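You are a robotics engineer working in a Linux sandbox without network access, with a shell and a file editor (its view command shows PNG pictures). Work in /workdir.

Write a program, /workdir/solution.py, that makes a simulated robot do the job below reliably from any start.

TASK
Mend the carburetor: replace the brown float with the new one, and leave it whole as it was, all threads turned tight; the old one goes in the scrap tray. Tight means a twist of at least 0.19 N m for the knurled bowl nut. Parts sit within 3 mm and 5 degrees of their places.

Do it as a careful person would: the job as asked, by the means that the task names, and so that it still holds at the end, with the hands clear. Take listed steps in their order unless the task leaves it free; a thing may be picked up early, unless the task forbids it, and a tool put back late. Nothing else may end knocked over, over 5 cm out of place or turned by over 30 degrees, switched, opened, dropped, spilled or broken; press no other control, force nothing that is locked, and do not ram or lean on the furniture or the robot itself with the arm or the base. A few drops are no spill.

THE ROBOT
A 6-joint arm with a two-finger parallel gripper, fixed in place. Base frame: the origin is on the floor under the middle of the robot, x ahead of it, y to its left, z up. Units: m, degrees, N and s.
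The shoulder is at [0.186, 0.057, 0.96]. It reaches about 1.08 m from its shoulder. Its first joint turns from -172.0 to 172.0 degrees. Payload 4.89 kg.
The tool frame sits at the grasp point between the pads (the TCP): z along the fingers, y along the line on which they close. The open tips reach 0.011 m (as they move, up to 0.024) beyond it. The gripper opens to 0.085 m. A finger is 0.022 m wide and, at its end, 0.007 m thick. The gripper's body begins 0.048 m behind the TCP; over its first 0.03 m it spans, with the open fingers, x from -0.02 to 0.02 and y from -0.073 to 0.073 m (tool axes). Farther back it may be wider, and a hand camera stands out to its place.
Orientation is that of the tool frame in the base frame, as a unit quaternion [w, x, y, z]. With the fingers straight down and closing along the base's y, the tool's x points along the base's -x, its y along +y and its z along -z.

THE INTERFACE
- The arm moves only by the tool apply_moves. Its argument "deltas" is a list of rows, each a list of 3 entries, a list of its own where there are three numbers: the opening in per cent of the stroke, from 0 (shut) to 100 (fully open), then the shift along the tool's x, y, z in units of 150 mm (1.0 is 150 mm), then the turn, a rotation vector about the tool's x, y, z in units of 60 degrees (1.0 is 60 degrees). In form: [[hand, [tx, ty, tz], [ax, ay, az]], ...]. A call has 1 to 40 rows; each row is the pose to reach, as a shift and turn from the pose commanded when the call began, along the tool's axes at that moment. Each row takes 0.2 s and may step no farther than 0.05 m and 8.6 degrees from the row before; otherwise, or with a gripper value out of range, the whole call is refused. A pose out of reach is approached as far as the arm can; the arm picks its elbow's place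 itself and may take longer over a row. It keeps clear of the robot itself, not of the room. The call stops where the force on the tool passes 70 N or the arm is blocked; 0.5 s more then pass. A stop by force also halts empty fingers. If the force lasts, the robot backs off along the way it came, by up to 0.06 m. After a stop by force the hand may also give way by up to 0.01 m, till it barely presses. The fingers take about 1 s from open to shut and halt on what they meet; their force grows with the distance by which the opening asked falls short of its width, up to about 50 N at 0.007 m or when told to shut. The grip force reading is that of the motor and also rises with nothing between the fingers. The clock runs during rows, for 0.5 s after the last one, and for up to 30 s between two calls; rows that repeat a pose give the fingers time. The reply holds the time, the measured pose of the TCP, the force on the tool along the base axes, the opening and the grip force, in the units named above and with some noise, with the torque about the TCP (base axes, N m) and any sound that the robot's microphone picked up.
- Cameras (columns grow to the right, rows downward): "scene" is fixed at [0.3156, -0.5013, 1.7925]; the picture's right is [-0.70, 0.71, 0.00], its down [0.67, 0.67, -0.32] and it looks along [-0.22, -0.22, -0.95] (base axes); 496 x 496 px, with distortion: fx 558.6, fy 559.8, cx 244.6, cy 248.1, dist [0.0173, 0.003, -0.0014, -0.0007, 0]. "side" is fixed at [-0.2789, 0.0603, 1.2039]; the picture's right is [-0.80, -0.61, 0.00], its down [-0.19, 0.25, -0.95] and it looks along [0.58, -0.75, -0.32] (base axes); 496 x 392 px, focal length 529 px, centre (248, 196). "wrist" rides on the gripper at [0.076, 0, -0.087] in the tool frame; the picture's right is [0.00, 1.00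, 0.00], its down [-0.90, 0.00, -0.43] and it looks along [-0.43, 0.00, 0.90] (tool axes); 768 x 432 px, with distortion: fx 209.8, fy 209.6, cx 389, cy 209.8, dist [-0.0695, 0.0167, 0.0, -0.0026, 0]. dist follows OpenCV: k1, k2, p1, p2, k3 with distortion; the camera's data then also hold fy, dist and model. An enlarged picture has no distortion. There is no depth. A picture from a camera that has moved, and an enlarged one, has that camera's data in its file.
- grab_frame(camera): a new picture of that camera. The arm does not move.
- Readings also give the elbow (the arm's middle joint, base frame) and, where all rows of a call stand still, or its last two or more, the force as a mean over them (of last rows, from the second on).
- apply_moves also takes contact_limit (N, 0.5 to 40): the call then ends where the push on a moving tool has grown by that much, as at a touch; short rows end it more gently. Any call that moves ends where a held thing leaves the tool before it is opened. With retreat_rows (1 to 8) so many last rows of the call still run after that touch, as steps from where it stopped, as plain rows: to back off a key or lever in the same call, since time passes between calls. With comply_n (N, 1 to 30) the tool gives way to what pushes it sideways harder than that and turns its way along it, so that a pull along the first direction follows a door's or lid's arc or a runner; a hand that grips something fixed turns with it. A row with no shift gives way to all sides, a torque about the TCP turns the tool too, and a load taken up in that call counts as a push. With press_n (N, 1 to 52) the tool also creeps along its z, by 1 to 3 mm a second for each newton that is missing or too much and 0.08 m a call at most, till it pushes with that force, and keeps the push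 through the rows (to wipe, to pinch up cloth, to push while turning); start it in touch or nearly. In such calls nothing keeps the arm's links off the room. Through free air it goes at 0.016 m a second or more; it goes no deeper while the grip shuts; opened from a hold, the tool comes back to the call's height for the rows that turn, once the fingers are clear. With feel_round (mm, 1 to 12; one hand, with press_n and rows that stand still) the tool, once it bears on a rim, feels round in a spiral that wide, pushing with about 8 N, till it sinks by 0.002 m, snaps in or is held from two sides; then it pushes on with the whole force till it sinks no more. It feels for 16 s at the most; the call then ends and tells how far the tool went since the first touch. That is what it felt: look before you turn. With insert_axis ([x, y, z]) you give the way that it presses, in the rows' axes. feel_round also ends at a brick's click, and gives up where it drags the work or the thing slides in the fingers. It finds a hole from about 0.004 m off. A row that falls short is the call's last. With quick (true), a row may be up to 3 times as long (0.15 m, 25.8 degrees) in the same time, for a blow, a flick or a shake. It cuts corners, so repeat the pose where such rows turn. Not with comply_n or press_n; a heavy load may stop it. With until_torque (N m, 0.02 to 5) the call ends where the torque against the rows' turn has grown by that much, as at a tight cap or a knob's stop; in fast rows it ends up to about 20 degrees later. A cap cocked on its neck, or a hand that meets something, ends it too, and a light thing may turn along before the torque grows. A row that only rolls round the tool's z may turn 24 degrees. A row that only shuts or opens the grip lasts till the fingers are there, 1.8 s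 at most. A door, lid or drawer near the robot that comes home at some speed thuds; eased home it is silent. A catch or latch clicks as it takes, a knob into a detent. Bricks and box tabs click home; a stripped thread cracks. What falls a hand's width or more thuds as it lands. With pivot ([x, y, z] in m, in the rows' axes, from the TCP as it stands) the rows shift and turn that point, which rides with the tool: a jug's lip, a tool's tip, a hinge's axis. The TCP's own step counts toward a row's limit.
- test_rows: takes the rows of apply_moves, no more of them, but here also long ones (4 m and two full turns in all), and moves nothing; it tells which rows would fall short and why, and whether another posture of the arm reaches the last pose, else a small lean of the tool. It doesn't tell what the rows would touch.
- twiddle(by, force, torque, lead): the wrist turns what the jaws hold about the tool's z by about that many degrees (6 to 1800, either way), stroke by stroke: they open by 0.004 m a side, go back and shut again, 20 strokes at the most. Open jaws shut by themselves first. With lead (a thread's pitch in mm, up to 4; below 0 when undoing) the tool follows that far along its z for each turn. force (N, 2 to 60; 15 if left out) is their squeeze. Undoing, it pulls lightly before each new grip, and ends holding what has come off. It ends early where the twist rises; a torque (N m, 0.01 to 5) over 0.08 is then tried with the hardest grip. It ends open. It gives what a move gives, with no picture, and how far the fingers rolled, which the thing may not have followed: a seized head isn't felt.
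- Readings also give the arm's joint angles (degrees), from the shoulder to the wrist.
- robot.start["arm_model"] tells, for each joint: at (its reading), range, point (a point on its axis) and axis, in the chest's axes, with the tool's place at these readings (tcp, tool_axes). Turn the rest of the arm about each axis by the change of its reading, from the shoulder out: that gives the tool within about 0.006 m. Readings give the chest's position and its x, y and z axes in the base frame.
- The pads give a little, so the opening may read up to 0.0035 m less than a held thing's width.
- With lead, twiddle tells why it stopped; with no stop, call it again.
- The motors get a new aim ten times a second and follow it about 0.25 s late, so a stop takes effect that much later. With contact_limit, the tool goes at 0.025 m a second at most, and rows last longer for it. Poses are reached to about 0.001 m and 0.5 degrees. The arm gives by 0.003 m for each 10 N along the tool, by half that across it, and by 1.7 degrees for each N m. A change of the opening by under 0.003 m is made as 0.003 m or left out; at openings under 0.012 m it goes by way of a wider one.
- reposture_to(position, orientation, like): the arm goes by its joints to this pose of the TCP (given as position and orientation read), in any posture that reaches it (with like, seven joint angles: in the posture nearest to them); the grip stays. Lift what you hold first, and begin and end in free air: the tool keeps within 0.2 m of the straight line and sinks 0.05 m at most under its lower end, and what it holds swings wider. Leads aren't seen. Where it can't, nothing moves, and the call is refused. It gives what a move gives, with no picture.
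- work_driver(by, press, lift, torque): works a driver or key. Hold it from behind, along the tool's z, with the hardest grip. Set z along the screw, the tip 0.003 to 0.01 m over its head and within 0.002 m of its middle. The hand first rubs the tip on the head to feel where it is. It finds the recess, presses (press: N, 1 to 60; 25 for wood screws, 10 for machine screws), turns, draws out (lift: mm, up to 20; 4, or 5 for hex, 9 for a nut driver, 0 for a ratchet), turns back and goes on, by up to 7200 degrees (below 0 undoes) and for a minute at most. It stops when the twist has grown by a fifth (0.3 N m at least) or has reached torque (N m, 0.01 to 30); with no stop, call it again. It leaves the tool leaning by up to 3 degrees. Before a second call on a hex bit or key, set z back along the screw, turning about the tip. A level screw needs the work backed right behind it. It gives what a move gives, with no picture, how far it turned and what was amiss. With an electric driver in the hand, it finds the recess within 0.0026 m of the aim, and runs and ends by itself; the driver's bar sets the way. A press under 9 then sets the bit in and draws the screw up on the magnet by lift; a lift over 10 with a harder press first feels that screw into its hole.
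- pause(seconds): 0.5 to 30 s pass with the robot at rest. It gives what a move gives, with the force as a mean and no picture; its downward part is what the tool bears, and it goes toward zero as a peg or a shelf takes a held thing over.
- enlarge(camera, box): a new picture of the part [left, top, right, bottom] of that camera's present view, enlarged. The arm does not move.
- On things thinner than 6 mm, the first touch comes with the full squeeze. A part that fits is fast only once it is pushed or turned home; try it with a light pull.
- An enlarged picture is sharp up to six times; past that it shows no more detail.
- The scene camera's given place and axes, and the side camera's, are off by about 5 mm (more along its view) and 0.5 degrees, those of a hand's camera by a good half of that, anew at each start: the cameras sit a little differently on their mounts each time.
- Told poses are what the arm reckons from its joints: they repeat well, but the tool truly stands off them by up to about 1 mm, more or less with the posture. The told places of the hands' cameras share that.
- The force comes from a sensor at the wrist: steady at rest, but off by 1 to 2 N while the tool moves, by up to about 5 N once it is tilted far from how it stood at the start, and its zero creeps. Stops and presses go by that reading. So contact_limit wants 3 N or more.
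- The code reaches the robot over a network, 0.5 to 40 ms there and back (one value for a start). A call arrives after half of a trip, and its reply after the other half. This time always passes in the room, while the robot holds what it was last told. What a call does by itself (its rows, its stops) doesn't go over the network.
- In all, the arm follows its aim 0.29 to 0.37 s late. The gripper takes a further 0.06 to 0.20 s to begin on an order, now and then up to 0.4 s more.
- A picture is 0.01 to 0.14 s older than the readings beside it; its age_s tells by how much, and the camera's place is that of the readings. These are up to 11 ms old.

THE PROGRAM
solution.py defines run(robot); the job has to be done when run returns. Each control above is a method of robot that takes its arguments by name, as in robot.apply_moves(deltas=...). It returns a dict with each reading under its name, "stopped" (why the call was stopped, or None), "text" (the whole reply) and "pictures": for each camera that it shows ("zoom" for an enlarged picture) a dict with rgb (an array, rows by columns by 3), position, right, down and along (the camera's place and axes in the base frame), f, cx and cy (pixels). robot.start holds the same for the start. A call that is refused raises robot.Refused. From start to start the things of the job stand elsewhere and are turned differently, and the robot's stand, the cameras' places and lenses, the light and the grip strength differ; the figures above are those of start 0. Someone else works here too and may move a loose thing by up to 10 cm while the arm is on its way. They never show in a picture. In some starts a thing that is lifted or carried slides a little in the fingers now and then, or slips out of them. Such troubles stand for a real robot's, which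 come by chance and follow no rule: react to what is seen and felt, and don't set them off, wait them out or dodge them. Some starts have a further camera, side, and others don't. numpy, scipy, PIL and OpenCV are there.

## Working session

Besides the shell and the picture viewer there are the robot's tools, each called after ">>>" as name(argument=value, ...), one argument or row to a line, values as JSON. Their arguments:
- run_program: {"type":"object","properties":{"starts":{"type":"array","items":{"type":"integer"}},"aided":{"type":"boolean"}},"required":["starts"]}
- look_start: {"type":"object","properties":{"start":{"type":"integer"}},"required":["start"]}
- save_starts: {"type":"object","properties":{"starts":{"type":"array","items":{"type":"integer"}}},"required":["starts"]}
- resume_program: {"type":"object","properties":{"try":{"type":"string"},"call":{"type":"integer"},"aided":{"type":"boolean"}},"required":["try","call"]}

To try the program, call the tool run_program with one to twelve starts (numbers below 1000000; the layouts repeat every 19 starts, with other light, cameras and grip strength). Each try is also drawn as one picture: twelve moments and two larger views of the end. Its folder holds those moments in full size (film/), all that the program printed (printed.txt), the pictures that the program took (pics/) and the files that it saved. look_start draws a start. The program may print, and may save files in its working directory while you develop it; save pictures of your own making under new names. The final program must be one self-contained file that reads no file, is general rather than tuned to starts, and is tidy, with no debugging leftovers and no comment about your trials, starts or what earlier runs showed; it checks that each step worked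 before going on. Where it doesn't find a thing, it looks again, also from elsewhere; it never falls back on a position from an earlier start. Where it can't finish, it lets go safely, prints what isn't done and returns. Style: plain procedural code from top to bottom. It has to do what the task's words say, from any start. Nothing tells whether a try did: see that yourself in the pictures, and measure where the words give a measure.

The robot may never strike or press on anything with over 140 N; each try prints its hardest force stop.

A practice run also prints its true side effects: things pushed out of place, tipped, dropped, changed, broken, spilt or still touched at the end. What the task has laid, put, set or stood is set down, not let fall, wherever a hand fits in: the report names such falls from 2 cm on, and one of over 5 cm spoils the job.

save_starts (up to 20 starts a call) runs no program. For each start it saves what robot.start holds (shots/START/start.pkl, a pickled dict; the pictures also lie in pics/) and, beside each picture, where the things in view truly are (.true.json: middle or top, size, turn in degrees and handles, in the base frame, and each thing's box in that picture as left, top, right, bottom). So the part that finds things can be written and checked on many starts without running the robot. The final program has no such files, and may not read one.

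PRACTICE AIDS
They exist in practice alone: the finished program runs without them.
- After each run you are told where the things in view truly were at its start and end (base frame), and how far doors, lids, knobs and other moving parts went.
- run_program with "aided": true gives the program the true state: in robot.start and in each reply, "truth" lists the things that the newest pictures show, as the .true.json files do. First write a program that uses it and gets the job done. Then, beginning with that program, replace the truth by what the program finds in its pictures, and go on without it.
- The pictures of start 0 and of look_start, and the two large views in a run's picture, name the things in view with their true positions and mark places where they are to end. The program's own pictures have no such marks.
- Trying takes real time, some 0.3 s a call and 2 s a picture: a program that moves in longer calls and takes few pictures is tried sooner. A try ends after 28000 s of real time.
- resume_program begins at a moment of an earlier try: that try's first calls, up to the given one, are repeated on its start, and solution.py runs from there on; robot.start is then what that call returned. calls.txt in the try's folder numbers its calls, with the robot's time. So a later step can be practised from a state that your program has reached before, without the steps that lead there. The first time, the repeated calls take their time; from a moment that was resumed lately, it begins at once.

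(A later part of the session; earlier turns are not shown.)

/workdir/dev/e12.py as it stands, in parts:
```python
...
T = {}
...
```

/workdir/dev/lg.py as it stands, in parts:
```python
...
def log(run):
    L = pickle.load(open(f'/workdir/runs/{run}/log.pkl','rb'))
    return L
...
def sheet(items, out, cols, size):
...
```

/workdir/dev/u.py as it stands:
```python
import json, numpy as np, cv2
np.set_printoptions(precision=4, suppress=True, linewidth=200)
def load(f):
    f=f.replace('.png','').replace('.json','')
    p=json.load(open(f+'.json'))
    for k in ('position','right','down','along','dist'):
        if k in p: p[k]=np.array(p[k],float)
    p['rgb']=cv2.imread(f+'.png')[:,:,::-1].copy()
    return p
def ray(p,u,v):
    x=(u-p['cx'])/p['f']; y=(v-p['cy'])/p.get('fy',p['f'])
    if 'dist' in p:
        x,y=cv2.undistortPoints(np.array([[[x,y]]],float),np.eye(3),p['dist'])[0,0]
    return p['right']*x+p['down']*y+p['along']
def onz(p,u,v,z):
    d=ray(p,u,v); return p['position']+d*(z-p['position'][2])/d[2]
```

```bash
cd /workdir; python - <<'EOF'
import sys; sys.path.insert(0,'dev')
from u import *
import glob
from scipy.spatial.transform import Rotation as Rot
def project(pic,P):
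    P=np.atleast_2d(P)-pic['position']; z=P@pic['along']
    return np.stack([pic['cx']+pic['f']*(P@pic['right'])/z, pic['cy']+pic.get('fy',pic['f'])*(P@pic['down'])/z],1)
def box(im,pic,p,R,lo,hi,col,s):
    import itertools
    c=np.array(list(itertools.product(*zip(lo,hi))))
    uv=project(pic,p+c@R.T)*s
    for i in range(8):
        for j in range(i):
            if (c[i]!=c[j]).sum()==1: cv2.line(im,tuple(uv[i].round().astype(int)),tuple(uv[j].round().astype(int)),col,1)
ims=[]
import pickle
R=np.diag([-1.,1,-1])
for f,p,gap in [('runs/006_start3/pics/108_side',[0.775,-0.07,0.839],0.0516),('runs/007_start3/pics/186_side',[0.775,-0.07,0.8655],0.018),('shots/17/pics/000_side',[0.5479, 0.2004, 1.1219],0.085),('shots/3/pics/000_side',[0.5546, -0.0815, 1.0856],0.085)]:
    pic=load(f); s=2
    im=cv2.resize(pic['rgb'][:,:,::-1],None,fx=s,fy=s,interpolation=cv2.INTER_CUBIC); im=(255*(im/255.)**0.6).astype(np.uint8)
    p=np.array(p)
    box(im,pic,p,R,[-0.02,-0.073,-0.078],[0.02,0.073,-0.048],(0,255,255),s)
    box(im,pic,p,R,[0.055,-0.022,-0.125],[0.105,0.022,-0.075],(0,0,255),s)
    box(im,pic,p,R,[-0.011,-gap/2-0.007,-0.015],[0.011,gap/2+0.007,0.021],(0,255,0),s)
    ims.append(im)
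cv2.imwrite('/tmp/m1.png',np.vstack([np.hstack(ims[:2]),np.hstack(ims[2:])]))
EOF
cat dev/e10.py | head -40; grep -c . runs/011_start3/printed.txt
```

```text
def run(robot):
    init(robot, 0)
    def roll(a):
        r = robot.apply_moves(deltas=[[0,[0,0,0],[0,0,a/60]]]*3)
        y = [t['yaw'] for t in r['truth'] if 'bowl nut' in t['name']]
        print(a, r['joint angles'][-1], r['moment'], r['wrist_force'], y, r['stopped'], r.get('sound'), [l for l in r['text'].split('\n') if 'hear' in l or 'sound' in l or 'crack' in l])
        return r
    for i in range(22): roll(-2)
    for i in range(45): roll(3)
    print(robot.pause(seconds=0.5)['text'])
79
```

View /tmp/m1.png

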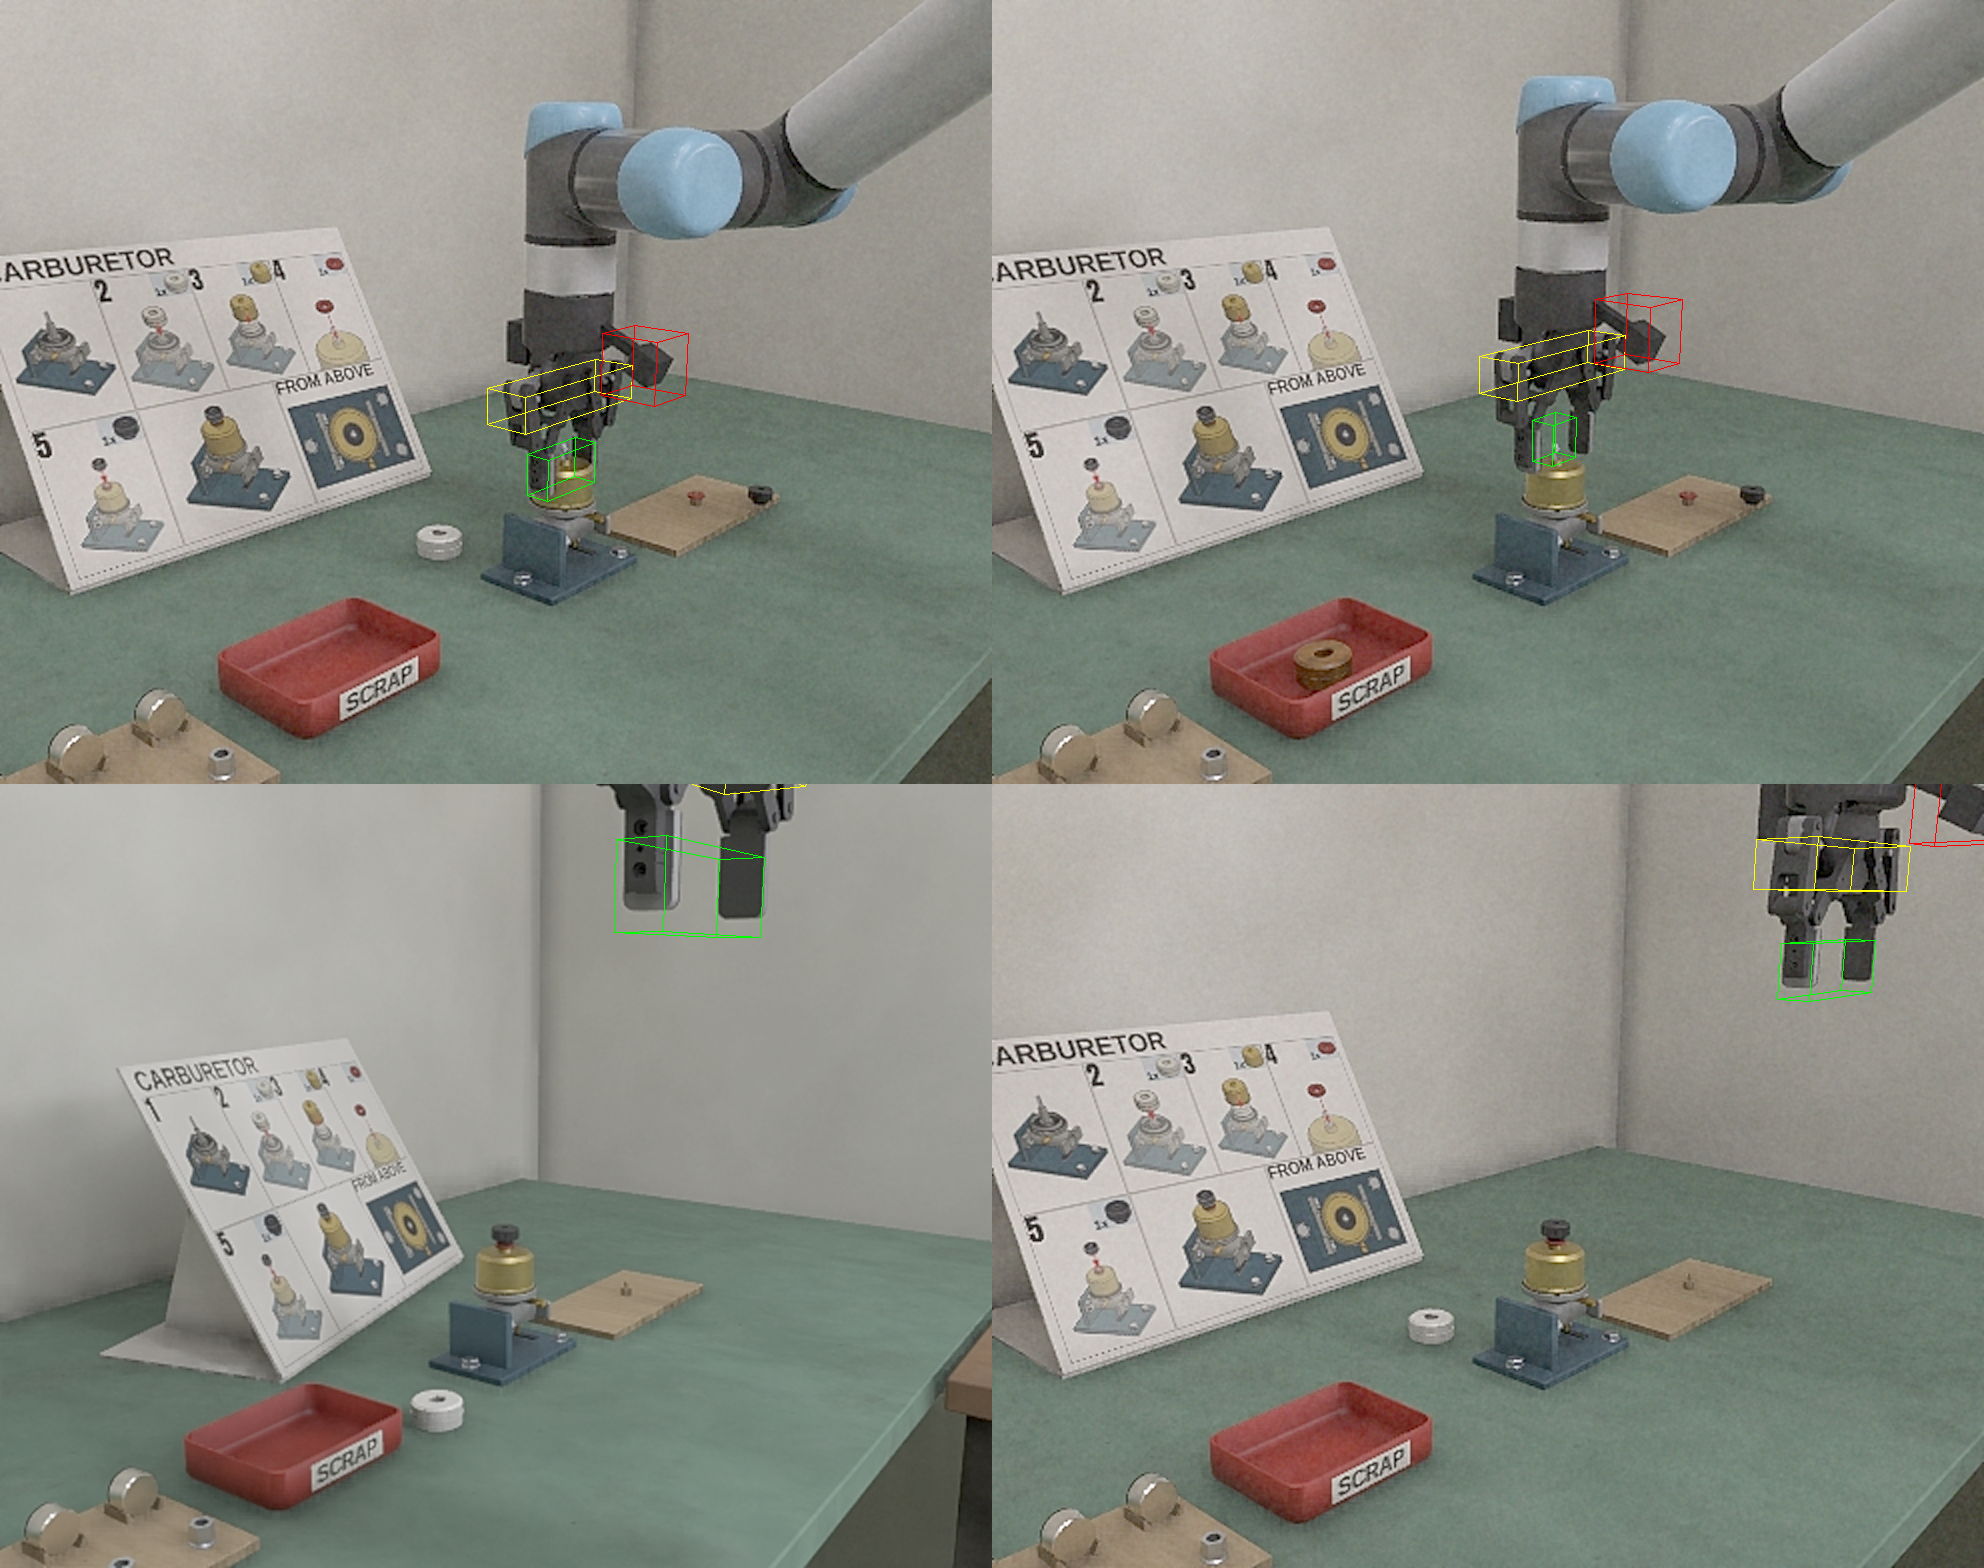

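```bash
cd /workdir; cat runs/014_start8/pics/$(ls runs/014_start8/pics | grep zoom.json | sed -n 4p); echo; cat runs/014_start8/pics/$(ls runs/014_start8/pics | grep wrist.json | sed -n 4p); echo; python - <<'EOF'
import sys; sys.path.insert(0,'dev')
from lg import *
L=log('014_start8')
print([(i,e['tag']) for i,e in enumerate(L)])
EOF
python - <<'EOF'
import cv2, numpy as np
fs=['runs/003_start3/pics/026_zoom.png','runs/006_start3/pics/111_zoom.png','runs/006_start3/pics/129_zoom.png','runs/006_start3/pics/113_zoom.png']
ims=[cv2.resize((255*(cv2.imread('/workdir/'+f)/255.)**0.7).astype(np.uint8)[:,130:380],None,fx=2,fy=2,interpolation=cv2.INTER_CUBIC) for f in fs]
cv2.imwrite('/tmp/m1.png',np.hstack(ims))
EOF
```

```text
{"position": [0.8689, -0.1435, 0.9968], "right": [0.9962, 0.0872, 0.0005], "down": [0.0785, -0.8989, 0.4312], "along": [0.0381, -0.4295, -0.9022], "f": 1039.9, "cx": 390.3, "cy": 186.1, "age_s": 0.043}
{"position": [0.8689, -0.1435, 0.9967], "right": [0.9962, 0.0865, 0.0009], "down": [0.0777, -0.8989, 0.4314], "along": [0.0381, -0.4296, -0.9022], "f": 209.8, "cx": 389.0, "cy": 209.8, "fy": 209.6, "dist": [-0.0695, 0.0167, 0.0, -0.0026, 0], "model": "radial", "age_s": 0.047}
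[(0, 'start'), (1, 'start'), (2, 'carb'), (3, 'survey'), (4, 'survey'), (5, 'survey'), (6, 'near'), (7, 'calib'), (8, 'around'), (9, 'calib'), (10, 'around'), (11, 'calib'), (12, 'around'), (13, 'over knurled bowl nut'), (14, 'down knurled bowl nut'), (15, 'gripped knurled bowl nut'), (16, 'off'), (17, 'carry knurled bowl nut'), (18, 'carry knurled bowl nut'), (19, 'low knurled bowl nut'), (20, 'placed knurled bowl nut'), (21, 'left knurled bowl nut'), (22, 'over red sealing washer'), (23, 'down red sealing washer'), (24, 'gripped red sealing washer'), (25, 'carry red sealing washer'), (26, 'carry red sealing washer'), (27, 'low red sealing washer'), (28, 'placed red sealing washer'), (29, 'left red sealing washer'), (30, 'over float bowl'), (31, 'down float bowl'), (32, 'gripped float bowl'), (33, 'carry float bowl'), (34, 'carry float bowl'), (35, 'low float bowl'), (36, 'placed float bowl'), (37, 'left float bowl'), (38, 'tray'), (39, 'tray'), (40, 'over brown float'), (41, 'down brown float'), (42, 'gripped brown float'), (43, 'carry brown float'), (44, 'carry brown float'), (45, 'low brown float'), (46, 'placed brown float'), (47, 'left brown float'), (48, 'bare'), (49, 'high new float'), (50, 'over new float'), (51, 'down new float'), (52, 'gripped new float'), (53, 'carry new float'), (54, 'carry new float'), (55, 'placed new float'), (56, 'left new float'), (57, 'high float bowl'), (58, 'over float bowl'), (59, 'down float bowl'), (60, 'gripped float bowl'), (61, 'carry float bowl'), (62, 'carry float bowl'), (63, 'placed float bowl'), (64, 'left float bowl'), (65, 'high red sealing washer'), (66, 'over red sealing washer'), (67, 'down red sealing washer'), (68, 'gripped red sealing washer'), (69, 'carry red sealing washer'), (70, 'carry red sealing washer'), (71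, 'placed red sealing washer'), (72, 'left red sealing washer'), (73, 'high knurled bowl nut'), (74, 'over knurled bowl nut'), (75, 'down knurled bowl nut'), (76, 'gripped knurled bowl nut'), (77, 'carry knurled bowl nut'), (78, 'carry knurled bowl nut'), (79, 'placed knurled bowl nut'), (80, 'screw'), (81, 'screw'), (82, 'screw'), (83, 'screw'), (84, 'screw'), (85, 'end'), (86, 'end')]
```

View /tmp/m1.png

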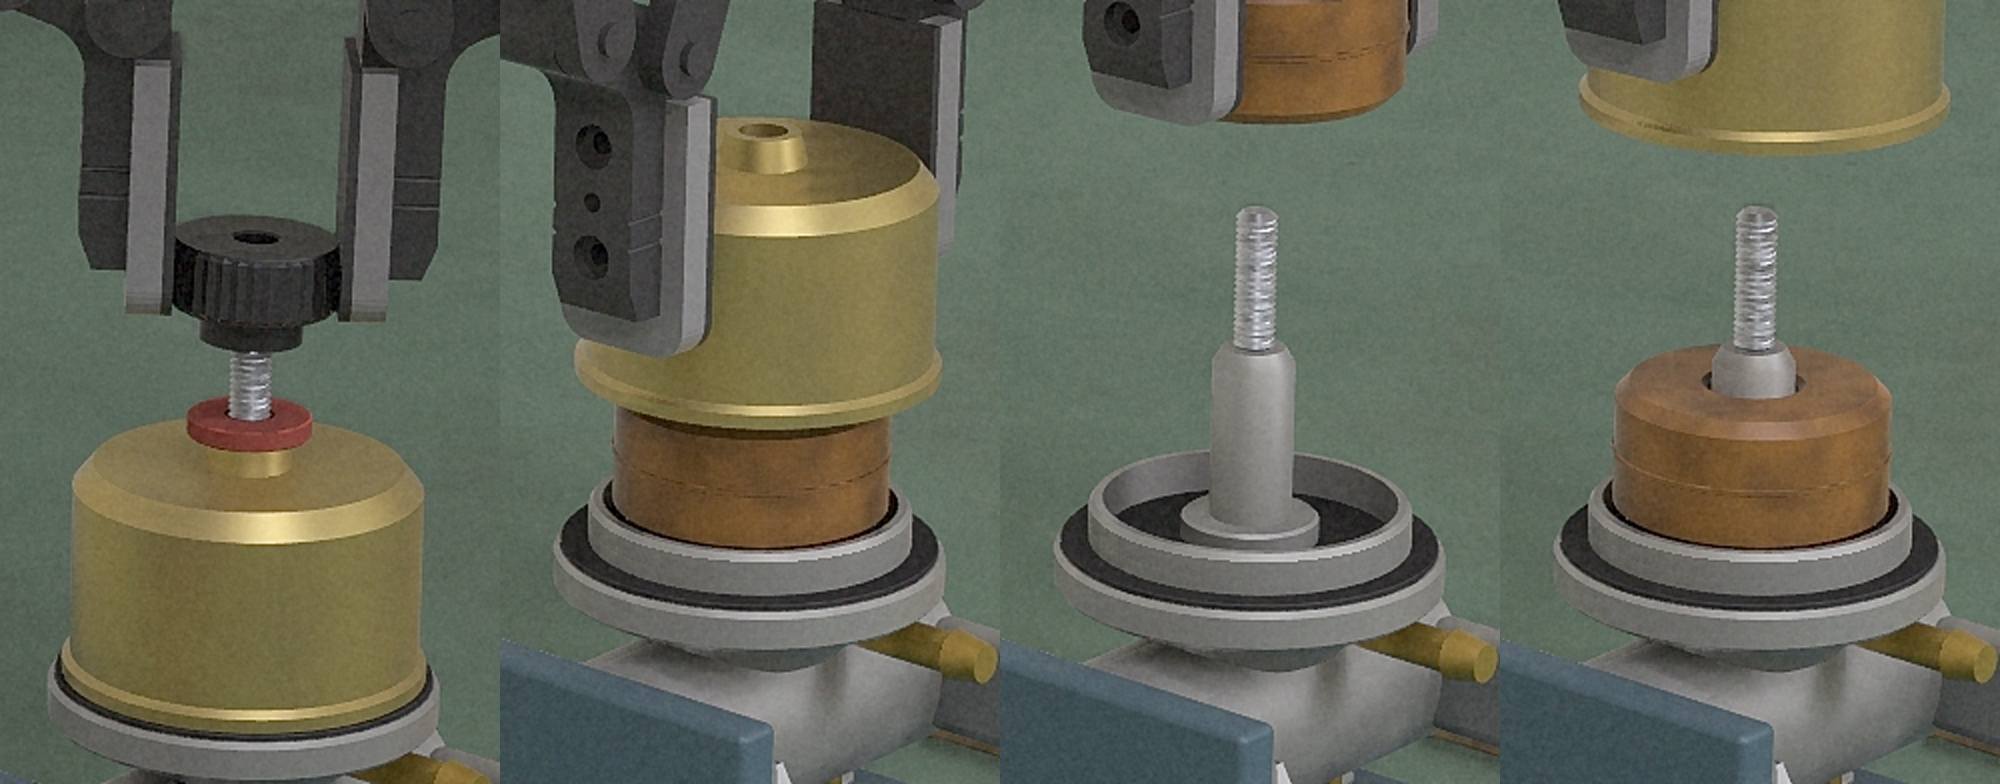

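```bash
cd /workdir; cat > dev/core.py <<'EOF'
import itertools
import cv2
import numpy as np
from scipy.spatial.transform import Rotation

MM = 0.001
UP = np.array([0.0, 0.0, 1.0])

def unit(v):
    return v / np.linalg.norm(v, axis=-1, keepdims=True)

def turn(rotvec):
    return Rotation.from_rotvec(rotvec).as_matrix()

def tip_reach(gap):
    return np.interp(gap, [0.025, 0.04, 0.052, 0.066, 0.085], [0.024, 0.0228, 0.021, 0.018, 0.011])

def make_view(picture, hand=None):
    return {'rgb': picture['rgb'], 'origin': np.array(picture['position'], float),
            'axes': np.array([picture['right'], picture['down'], picture['along']], float),
            'f': np.array([picture['f'], picture.get('fy', picture['f'])], float),
            'c': np.array([picture['cx'], picture['cy']], float),
            'dist': np.array(picture.get('dist', np.zeros(5)), float), 'hand': hand}

def remounted(view, error):
    return dict(view, origin=view['origin'] + error[:3] @ view['axes'], axes=turn(error[3:]) @ view['axes'])

def project(view, points):
    q = (points - view['origin']) @ view['axes'].T
    depth = np.maximum(q[..., 2], 0.005)
    x, y = q[..., 0] / depth, q[..., 1] / depth
    if view['dist'].any():
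        k1, k2, p1, p2, k3 = view['dist']
        r2 = x * x + y * y
        s = 1 + r2 * (k1 + r2 * (k2 + r2 * k3))
        x, y = x * s + 2 * p1 * x * y + p2 * (r2 + 2 * x * x), y * s + p1 * (r2 + 2 * y * y) + 2 * p2 * x * y
    return np.stack([x, y], -1) * view['f'] + view['c']

def ray(view, pixels):
    flat = (np.reshape(pixels, (-1, 1, 2)) - view['c']) / view['f']
    flat = cv2.undistortPoints(flat, np.eye(3), view['dist']).reshape(np.shape(pixels))
    return unit(np.concatenate([flat, np.ones_like(flat[..., :1])], -1) @ view['axes'])

def on_level(view, pixels, z):
    d = ray(view, pixels)
    return view['origin'] + d * (z - view['origin'][2]) / np.minimum(d[..., 2:], -0.01)

def sample(image, pixels):
    flat = np.reshape(pixels, (-1, np.shape(pixels)[-2], 2)).astype(np.float32)
    return cv2.remap(image, flat, None, cv2.INTER_LINEAR).reshape(np.shape(pixels)[:-1] + image.shape[2:])

def hand_boxes(gap):
    half, tip = gap / 2, tip_reach(gap)
    boxes = [((-0.038, -0.038, -0.15), (0.038, 0.038, -0.072)), ((-0.02, -0.045, -0.08), (0.02, 0.045, -0.046))]
    for s in (-1, 1):
        boxes += [((-0.0115, s * (half - 0.0003), tip - 0.04), (0.0115, s * (half + 0.007), tip + 0.0005)),
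                  ((-0.011, s * half, tip - 0.04), (0.011, s * (half + 0.015), tip - 0.005)),
                  ((-0.02, s * (half - 0.001), -0.08), (0.02, s * (0.058 + 0.4 * half), tip - 0.05)),
                  ((-0.015, s * half, -0.05), (0.015, s * (half + 0.03), tip - 0.034))]
    return boxes

def open_area(view):
    if 'open' not in view:
        mask = np.zeros(view['rgb'].shape[:2], np.uint8)
        mask[3:-3, 3:-3] = 1
        if view['hand']:
            place, axes, gap = view['hand']
            for low, high in hand_boxes(gap):
                corners = place + np.array(list(itertools.product(*zip(low, high)))) @ axes.T
                pixels = np.clip(project(view, corners), -20000, 20000)
                cv2.fillConvexPoly(mask, cv2.convexHull(pixels.astype(np.int32)), 0)
        view['open'] = mask
    return view['open']

def make_shape(profiles, rims):
    solid = np.zeros((1500, 400), np.uint8)
    for profile in profiles:
        cv2.fillPoly(solid, [np.round(np.array(profile) * 10 + [0, 750]).astype(np.int32)], 1)
    return {'solid': cv2.erode(solid, np.ones((5, 5), np.uint8)), 'rims': np.array(rims, float) * MM}

def frame_of(axis):
    x = unit(np.cross([0.02, 1.0, 0.013], axis)) if abs(axis[1]) < 0.9 else unit(np.cross([1.0, 0, 0], axis))
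    return np.stack([x, np.cross(axis, x), axis], 1)

def visible_rims(shape, centre, axis, view, index=False):
    points, tangents, idx = [], [], []
    for i, (radius, z) in enumerate(shape['rims']):
        a = np.linspace(0, 2 * np.pi, int(24 + 3000 * radius), endpoint=False)
        points.append(np.stack([radius * np.cos(a), radius * np.sin(a), z + 0 * a], 1))
        tangents.append(np.stack([-np.sin(a), np.cos(a), 0 * a], 1)); idx.append(np.full(len(a), i))
    points, tangents, frame = np.vstack(points), np.vstack(tangents), frame_of(axis)
    eye = (view['origin'] - centre) @ frame
    sight = points[:, None] + unit(eye - points)[:, None] * np.arange(0.4, 70, 0.8)[:, None] * MM
    cell = np.stack([np.hypot(sight[..., 0], sight[..., 1]) * 1e4, sight[..., 2] * 1e4 + 750], -1)
    seen = ~sample(shape['solid'], cell).any(1)
    points, tangents = points @ frame.T, tangents @ frame.T
    pixels = project(view, centre + points)
    seen &= sample(open_area(view), pixels) > 0
    along = unit(project(view, centre + points + 1e-4 * tangents) - pixels)
    if index: return points[seen], along[seen] @ [[0, 1], [-1, 0]], np.concatenate(idx)[seen]
    return points[seen], along[seen] @ [[0, 1], [-1, 0]]

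def edge_strength(view, blur, pixels, normals):
    key = ('edges', blur)
    if key not in view:
        image = cv2.GaussianBlur(np.log(view['rgb'].astype(np.float32) + 25), (0, 0), blur)
        gx, gy = (cv2.Sobel(image, cv2.CV_32F, *d) * (blur * 2.5 / 8) for d in ((1, 0), (0, 1)))
        view[key] = np.dstack([(gx * gx).mean(2), (gx * gy).mean(2), (gy * gy).mean(2)])
    t, nx, ny = sample(view[key], pixels), normals[..., 0], normals[..., 1]
    return np.sqrt(np.maximum(t[..., 0] * nx * nx + 2 * t[..., 1] * nx * ny + t[..., 2] * ny * ny, 0))

def nearest_edges(view, points, normals, width):
    scale = view['f'][0] / np.linalg.norm(points.mean(0) - view['origin'])
    steps = np.linspace(-width, width, 41)
    pixels = project(view, points)
    strength = edge_strength(view, 1.5, pixels[:, None] + normals[:, None] * (steps * scale)[:, None], normals[:, None])
    strength = cv2.GaussianBlur(strength.astype(np.float32), (3, 3), 0)
    peak = (strength[:, 1:-1] > strength[:, :-2]) & (strength[:, 1:-1] >= strength[:, 2:])
    merit = peak * strength[:, 1:-1] / (strength[:, 1:-1] + 0.1) * np.exp(-(steps[1:-1] / width) ** 2 * 1.5)
    k, rows = merit.argmax(1) + 1, np.arange(len(points))
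    a, b, c = (strength[rows, k + i] for i in (-1, 0, 1))
    offset = steps[k] + np.clip((a - c) / (2 * (a - 2 * b + c) - 1e-9), -0.5, 0.5) * (steps[1] - steps[0])
    weight = peak.any(1) * np.clip((b - 0.02) / 0.08, 0, 1)
    return offset, weight, scale

def refine(shape, views, centre, axis, leeway, widths=(2.0, 1.2, 0.8, 0.5, 0.5)):
    """leeway: sigma of centre(3), tilt(3), mount(6)"""
    leeway = np.concatenate([leeway, np.zeros(12 - len(leeway))])
    free, x = np.flatnonzero(leeway), np.zeros(12)
    for width in np.array(widths) * MM:
        normal, gain = np.eye(len(free)), -x[free] / leeway[free]
        c, a = centre + x[:3], turn(x[3:6]) @ axis
        hits = count = 0
        for given in views:
            open_area(given); edge_strength(given, 1.5, np.zeros((1, 2)), np.zeros((1, 2)))
            view = remounted(given, x[6:])
            points, normals = visible_rims(shape, c, a, view)
            if len(points) < 12: continue
            offset, weight, scale = nearest_edges(view, c + points, normals, width)
            pixels = project(view, c + points)
            slopes = []
            for i in free:
                d = np.zeros(12); d[i] = 0.01 * leeway[i]
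                moved = project(remounted(given, x[6:] + d[6:]), c + d[:3] + points @ turn(d[3:6]).T)
                slopes.append(((moved - pixels) * normals).sum(1) / scale / 0.01)
            slopes = np.array(slopes)
            hits += (weight * (abs(offset) < 0.25 * MM)).sum(); count += len(points)
            weight = weight / (1 + (offset / (0.3 * width)) ** 2) / (0.4 * MM) ** 2
            normal += (slopes * weight) @ slopes.T
            gain += (slopes * weight) @ offset
        x[free] += np.linalg.solve(normal, gain) * leeway[free]
    return centre + x[:3], turn(x[3:6]) @ axis, hits / max(count, 40), x[6:]

def search(shape, view, centre, axis, span, step):
    """grid over image-plane shifts"""
    points, normals = visible_rims(shape, centre, axis, view)
    if len(points) < 12: return centre
    scale = view['f'][0] / np.linalg.norm(centre - view['origin'])
    r = np.arange(-span, span + step / 2, step)
    shifts = np.array([(x, y, 0) for x in r for y in r])
    s = edge_strength(view, max(1.5, round(step * scale * 0.6)), project(view, centre + shifts[:, None] + points), normals)
    return centre + shifts[(s / (s + 0.15)).mean(1).argmax()]
EOF
cat > dev/dims.py <<'EOF'
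import sys; sys.path.insert(0,'dev')
from lg import *
from core import *
NUT=[(3,0),(7.2,0),(7.2,5),(12.2,5),(12.2,14.3),(11.5,15),(3.3,15)]
WASH=[(3.5,0),(9,0),(9,3),(3.5,3)]
BOWL=[(24,0),(26.5,0),(26.5,1.5),(25.5,2.5),(25.5,28.5),(22.5,32),(6,32),(5,36),(3.5,36),(3.5,30),(24,28)]
FLOAT=[(7,0),(18,0),(20,2),(20,18),(18,20),(7.2,20),(7,19)]
BODY=[(0,-6),(28.3,-6),(28.3,-1),(27.5,-1),(27.5,0),(23.5,0),(23.5,6),(21.5,6),(21.5,0),(10,0),(10,4),(6,4),(6,26),(4,29),(3,29),(3,49),(2.3,50),(0,50)]
def up(p,z): return [(r,h+z) for r,h in p]
def view(e): return make_view(pic(e),(e['p'],e['R'],e['gap']))
def draw(v,shape,c,a):
    im=(255*(v['rgb']/255.)**0.7).astype(np.uint8).copy(); im[open_area(v)==0]//=np.array([1,2,2],np.uint8)
    p,n=visible_rims(shape,c,a,v)
    for u in project(v,c+p): cv2.circle(im,tuple((u*8).round().astype(int)),8,(0,255,255),-1,cv2.LINE_AA,3)
    return im
if __name__=='__main__':
    prof=[up(NUT,39),up(WASH,36),BOWL,BODY]
    whole=make_shape(prof,up(NUT[4:],39)+BOWL[1:6])
    items=[]
    for run in ['013_start4','013_start5','014_start8','014_start9','014_start13','014_start18','014_start10','014_start12']:
        L=log(run); t={t['name']:t for t in L[7]['truth']}['knurled bowl nut']['centre']
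        C=np.array([t[0],t[1],0.808])
        vs=[view(e) for e in L if e['tag'] in('near','calib')]
        cs=np.array([search(whole,v,C,UP,0.006,0.0005) for v in vs])
        # initial mount from shifts
        A=np.vstack([np.hstack([np.eye(3)[:2,:2], -(v['axes'].T)[:2]+ np.outer((C+0.04*UP-v['origin'])[:2]/(C+0.04*UP-v['origin'])[2], v['axes'].T[2])]) for v in vs]); b=(cs-C)[:,:2].ravel()
        sol=np.linalg.lstsq(np.vstack([A,0.02*np.eye(5)]),np.r_[b,np.zeros(5)],rcond=None)[0]
        e0=np.r_[sol[2:],0,0,0]
        vs=[remounted(v,e0) for v in vs]
        c,a,q,e=refine(whole,vs,C+np.r_[sol[:2],0],UP,[0.005,0.005,0,0,0,0]+[0.003]*3+[0.005]*3,(2,1.5,1,0.8,0.5,0.5,0.5))
        print(run,(c-C)*1000,round(q,2),(e+e0)[:3]*1000,np.degrees(e[3:]), e0*1000)
        if len(items)<8: items+=[(draw(remounted(v,e),whole,c,a),run) for v in vs]
    sheet(items,'/tmp/m1.png',3,660)
EOF
time python dev/dims.py
```

```text
013_start4 [ 0.3007 -0.1358  0.    ] 0.73 [1.2382 0.5093 1.7416] [-0.0146 -0.1637  0.0934] [1.7245 0.4374 2.0222 0.     0.     0.    ]
013_start5 [ 0.3044 -0.0017  0.    ] 0.41 [-4.5456  0.8219  0.862 ] [ 0.6866 -0.2337  0.0906] [-3.705   2.6715  3.2808  0.      0.      0.    ]
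014_start8 [-0.477  -0.3082  0.    ] 0.77 [-0.2499  0.8317 -0.573 ] [-0.3723 -0.0452  0.2163] [-0.2199 -0.3879  2.3886  0.      0.      0.    ]
014_start9 [-0.2914  0.3837  0.    ] 0.77 [-0.6264  2.1667  0.243 ] [ 0.0386 -0.143  -0.2473] [-0.2245  1.9609 -4.6827  0.      0.      0.    ]
014_start13 [-0.3716 -1.0089  0.    ] 0.49 [0.8822 2.0649 0.3947] [ 0.1716  0.2753 -0.157 ] [-0.0598  2.5807  4.0681  0.      0.      0.    ]
014_start18 [0.2416 0.4295 0.    ] 0.56 [ 1.4216 -3.0629  5.2479] [0.5669 0.1305 0.0908] [ 0.9521 -1.3131  6.4962  0.      0.      0.    ]
014_start10 [-0.0239 -0.3282  0.    ] 0.78 [-0.0907  5.0607 -0.1098] [-0.2293  0.1033 -0.2429] [-0.4987  4.09    2.3116  0.      0.      0.    ]
014_start12 [-0.3658  0.2368  0.    ] 0.43 [2.4855 0.0035 4.2305] [-0.0019  0.0395  0.0396] [ 2.3825 -0.4726  6.6707  0.      0.      0.    ]
real	0m6.087s
user	0m5.915s
sys	0m0.347s
```

View /tmp/m1.png

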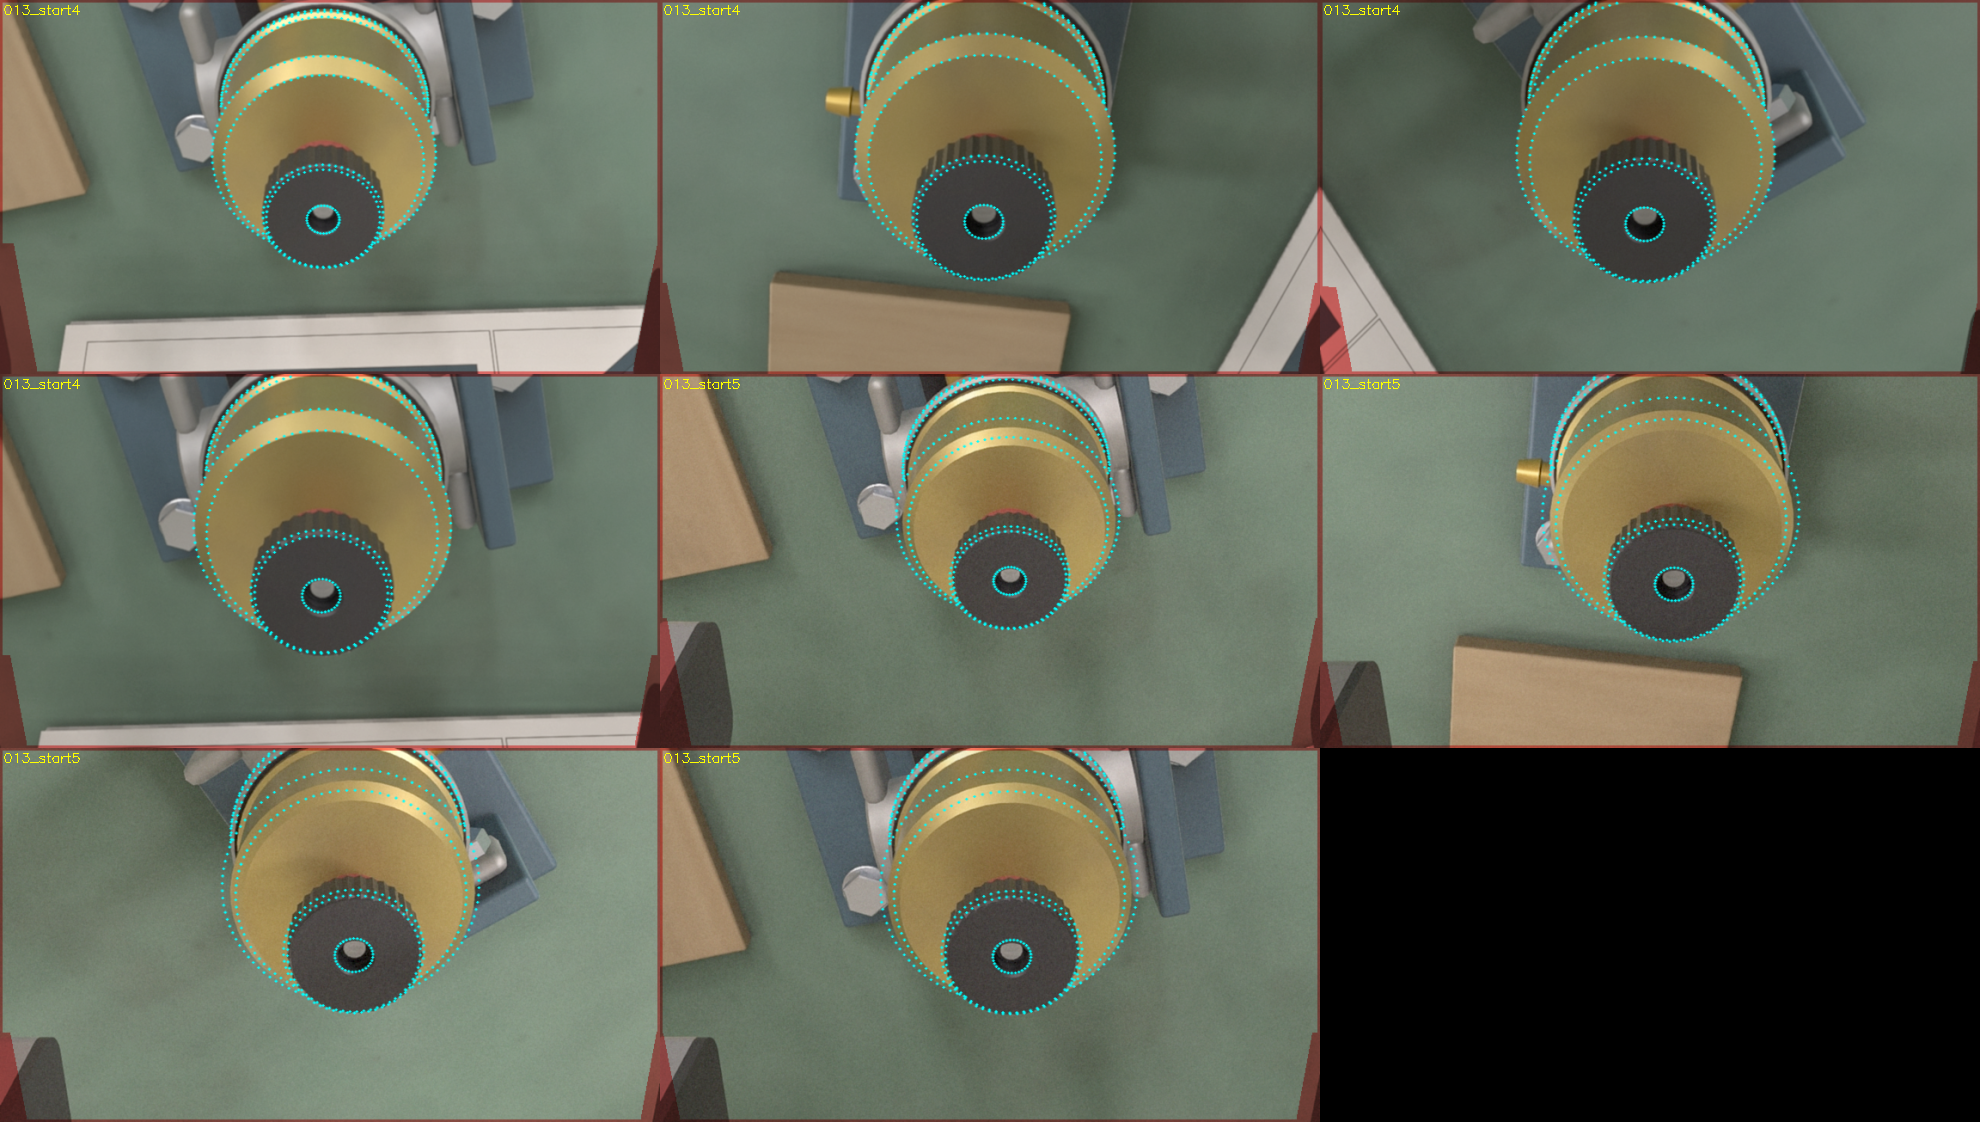

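```bash
cd /workdir; python - <<'EOF'
s=open('dev/core.py').read()
s=s[:s.index('def search(')]
s+='''def search(shape, view, centre, axis, across, deep, keep=1):
    """The likeliest centres within `across` sideways and `deep` along the line of sight."""
    points, normals = visible_rims(shape, centre, axis, view)
    if len(points) < 12: return [centre]
    points, normals = points[::2], normals[::2]
    sight = frame_of(unit(centre - view['origin']))
    step = max(0.5 * MM, across / 10)
    side = np.arange(-across, across + step / 2, step)
    shifts = np.array(list(itertools.product(side, side, np.linspace(-deep, deep, 2 * int(deep / 0.003) + 1)))) @ sight.T
    blur = max(1.5, round(0.5 * step * view['f'][0] / np.linalg.norm(centre - view['origin'])))
    s = edge_strength(view, blur, project(view, centre + shifts[:, None] + points), normals)
    merit = (s / (s + 0.15)).mean(1)
    found = []
    for _ in range(keep):
        best = shifts[merit.argmax()]
        found.append(centre + best)
        merit[np.linalg.norm((shifts - best) @ sight * [1, 1, 0.2], axis=1) < 2.2 * step] = 0
    return found

def fit(shape, view, centre, axis, across, deep, tilt=0.0):
    leeway = [0.004] * 3 + [np.radians(tilt)] * 3
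    fits = [refine(shape, [view], c, axis, leeway, (1.5, 1.0, 0.7, 0.5, 0.5)) for c in search(shape, view, centre, axis, across, deep, 3)]
    return max(fits, key=lambda f: f[2])

def calibrate(shape, views, guess):
    fits = [fit(shape, v, guess, UP, 0.008, 0.009) for v in views]
    A = np.vstack([np.hstack([np.eye(3)[:, :2], -v['axes'].T]) for v in views])
    x = np.linalg.lstsq(A, np.concatenate([f[0] - guess for f in fits]), rcond=None)[0]
    first = np.r_[x[2:], 0, 0, 0]
    centre, _, quality, error = refine(shape, [remounted(v, first) for v in views], guess + np.r_[x[:2], 0], UP, [0.003, 0.003, 0, 0, 0, 0] + [0.003] * 3 + [0.005] * 3, (1, 0.8, 0.5, 0.5, 0.5))
    return centre, quality, first + error, [f[2] for f in fits]
'''
open('dev/core.py','w').write(s)
s=open('dev/dims.py').read()
s=s[:s.index("if __name__")]
s+='''
RUNS=['013_start4','013_start5','014_start8','014_start9','014_start13','014_start18','014_start10','014_start12','014_start11','014_start16','014_start17']
def ring_stats(shape, obs):
    acc={}
    for v,c,a in obs:
        p,n,idx=visible_rims(shape,c,a,v,True)
        if len(p)<12: continue
        off,w,scale=nearest_edges(v,c+p,n,0.0007)
        rad=unit(p-np.outer(p@a,a)); px=project(v,c+p)
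        jr=((project(v,c+p+1e-4*rad)-px)*n).sum(1)/scale/1e-4; jz=((project(v,c+p+1e-4*a)-px)*n).sum(1)/scale/1e-4
        for i in set(idx): acc.setdefault(i,[]).append(np.c_[jr,jz,off,w][idx==i])
    for i in sorted(acc):
        d=np.vstack(acc[i]); x=np.zeros(2)
        for k in range(10):
            r=d[:,2]-d[:,:2]@x; w=d[:,3]/(1+(r/0.00015)**2)
            x=np.linalg.solve((d[:,:2].T*w)@d[:,:2]+0.002*w.sum()*np.eye(2)+1e-9*np.eye(2),(d[:,:2].T*w)@d[:,2])
        print('  rim',shape['rims'][i]*1000,'->',(shape['rims'][i]*1000+x*1000).round(2),'n',len(d),'hit %.2f'%(d[:,3]*(abs(r)<0.0002)).mean(), 'mean off %.2f'%(1000*np.average(d[:,2],weights=w+1e-9)))
if __name__=='__main__':
    prof=[up(NUT,39),up(WASH,36),BOWL,BODY]
    whole=make_shape(prof,up(NUT[3:],39)+BOWL[1:6]+BODY[1:4]+[BODY[-2]])
    obs=[]; cal={}
    for run in RUNS:
        L=log(run); t={t['name']:t for t in L[7]['truth']}['knurled bowl nut']['centre']
        C=np.array([t[0],t[1],0.808])
        vs=[view(e) for e in L[:15] if e['tag'] in('near','calib','down knurled bowl nut')]
        c,q,e,qs=calibrate(whole,vs,C)
        print(run,((c-C)*1000).round(2),round(q,2),(e[:3]*1000).round(2),np.degrees(e[3:]).round(2), np.round(qs,2))
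        obs+=[(remounted(v,e),c,UP) for v in vs]; cal[run]=(c,e)
    ring_stats(whole,obs); pickle.dump(cal,open('/tmp/cal.pkl','wb'))
'''
open('dev/dims.py','w').write(s)
EOF
time python dev/dims.py
```

```text
013_start4 [ 0.29 -0.11  0.  ] 0.68 [1.08 0.47 1.97] [-0.01 -0.21  0.07] [0.66 0.71 0.72 0.71 0.8 ]
013_start5 [ 0.19 -0.16  0.  ] 0.7 [-4.09  1.5  -7.76] [0.08 0.06 0.17] [0.66 0.75 0.72 0.73 0.71]
014_start8 [-0.43 -0.31  0.  ] 0.7 [-0.13 -0.04 -0.41] [-0.1  -0.01  0.23] [0.68 0.74 0.7  0.74 0.77]
014_start9 [-0.29  0.39  0.  ] 0.71 [-0.74  2.01  0.46] [ 0.08 -0.18 -0.31] [0.66 0.73 0.7  0.74 0.68]
014_start13 [-0.24 -1.06  0.  ] 0.66 [ 1.1   2.79 -3.66] [-0.21  0.32 -0.26] [0.64 0.7  0.73 0.71 0.73]
014_start18 [0.24 0.34 0.  ] 0.67 [ 2.03 -1.37  2.22] [-0.18  0.33 -0.03] [0.58 0.68 0.66 0.67 0.73]
014_start10 [ 0.01 -0.33  0.  ] 0.72 [-0.16  4.4   0.11] [-0.02  0.09 -0.32] [0.69 0.76 0.73 0.77 0.73]
014_start12 [-0.34  0.22  0.  ] 0.67 [ 2.34  0.16 -5.03] [-0.46 -0.03 -0.1 ] [0.63 0.66 0.64 0.67 0.72]
014_start11 [-0.43 -0.32  0.  ] 0.68 [ 1.91 -0.37  6.23] [-0.03 -0.42  0.18] [0.64 0.66 0.71 0.73 0.65]
014_start16 [-0.16 -1.11  0.  ] 0.72 [-0.03  1.48 -0.36] [-0.01 -0.09  0.  ] [0.67 0.75 0.71 0.75 0.75]
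014_start17 [0.3  0.34 0.  ] 0.67 [-1.23  0.63 -2.93] [-0.31 -0.11  0.25] [0.64 0.68 0.68 0.67 0.75]
  rim [12.2 44. ] -> [12.31 45.21] n 1655 hit 0.85 mean off -0.20
  rim [12.2 53.3] -> [12.3  53.28] n 3300 hit 0.73 mean off 0.10
  rim [11.5 54. ] -> [11.84 54.05] n 3190 hit 0.59 mean off 0.36
  rim [ 3.3 54. ] -> [ 3.25 53.8 ] n 1815 hit 0.85 mean off -0.06
  rim [26.5  0. ] -> [26.54  1.34] n 1893 hit 0.92 mean off -0.07
  rim [26.5  1.5] -> [26.58  1.69] n 1961 hit 0.94 mean off 0.05
  rim [25.5  2.5] -> [25.38  3.23] n 1721 hit 0.91 mean off -0.21
  rim [25.5 28.5] -> [25.43 28.29] n 4318 hit 0.88 mean off -0.08
  rim [22.5 32. ] -> [22.49 31.91] n 3957 hit 0.72 mean off -0.01
  rim [28.3 -6. ] -> [28.5  -5.89] n 1157 hit 0.81 mean off 0.17
  rim [28.3 -1. ] -> [28.58 -1.49] n 2053 hit 0.66 mean off 0.26
  rim [27.5 -1. ] -> [27.51 -0.46] n 1979 hit 0.95 mean off -0.02
  rim [ 2.3 50. ] -> [ 2.03 50.48] n 1004 hit 0.91 mean off -0.14
real	0m22.602s
user	0m21.714s
sys	0m1.312s
```

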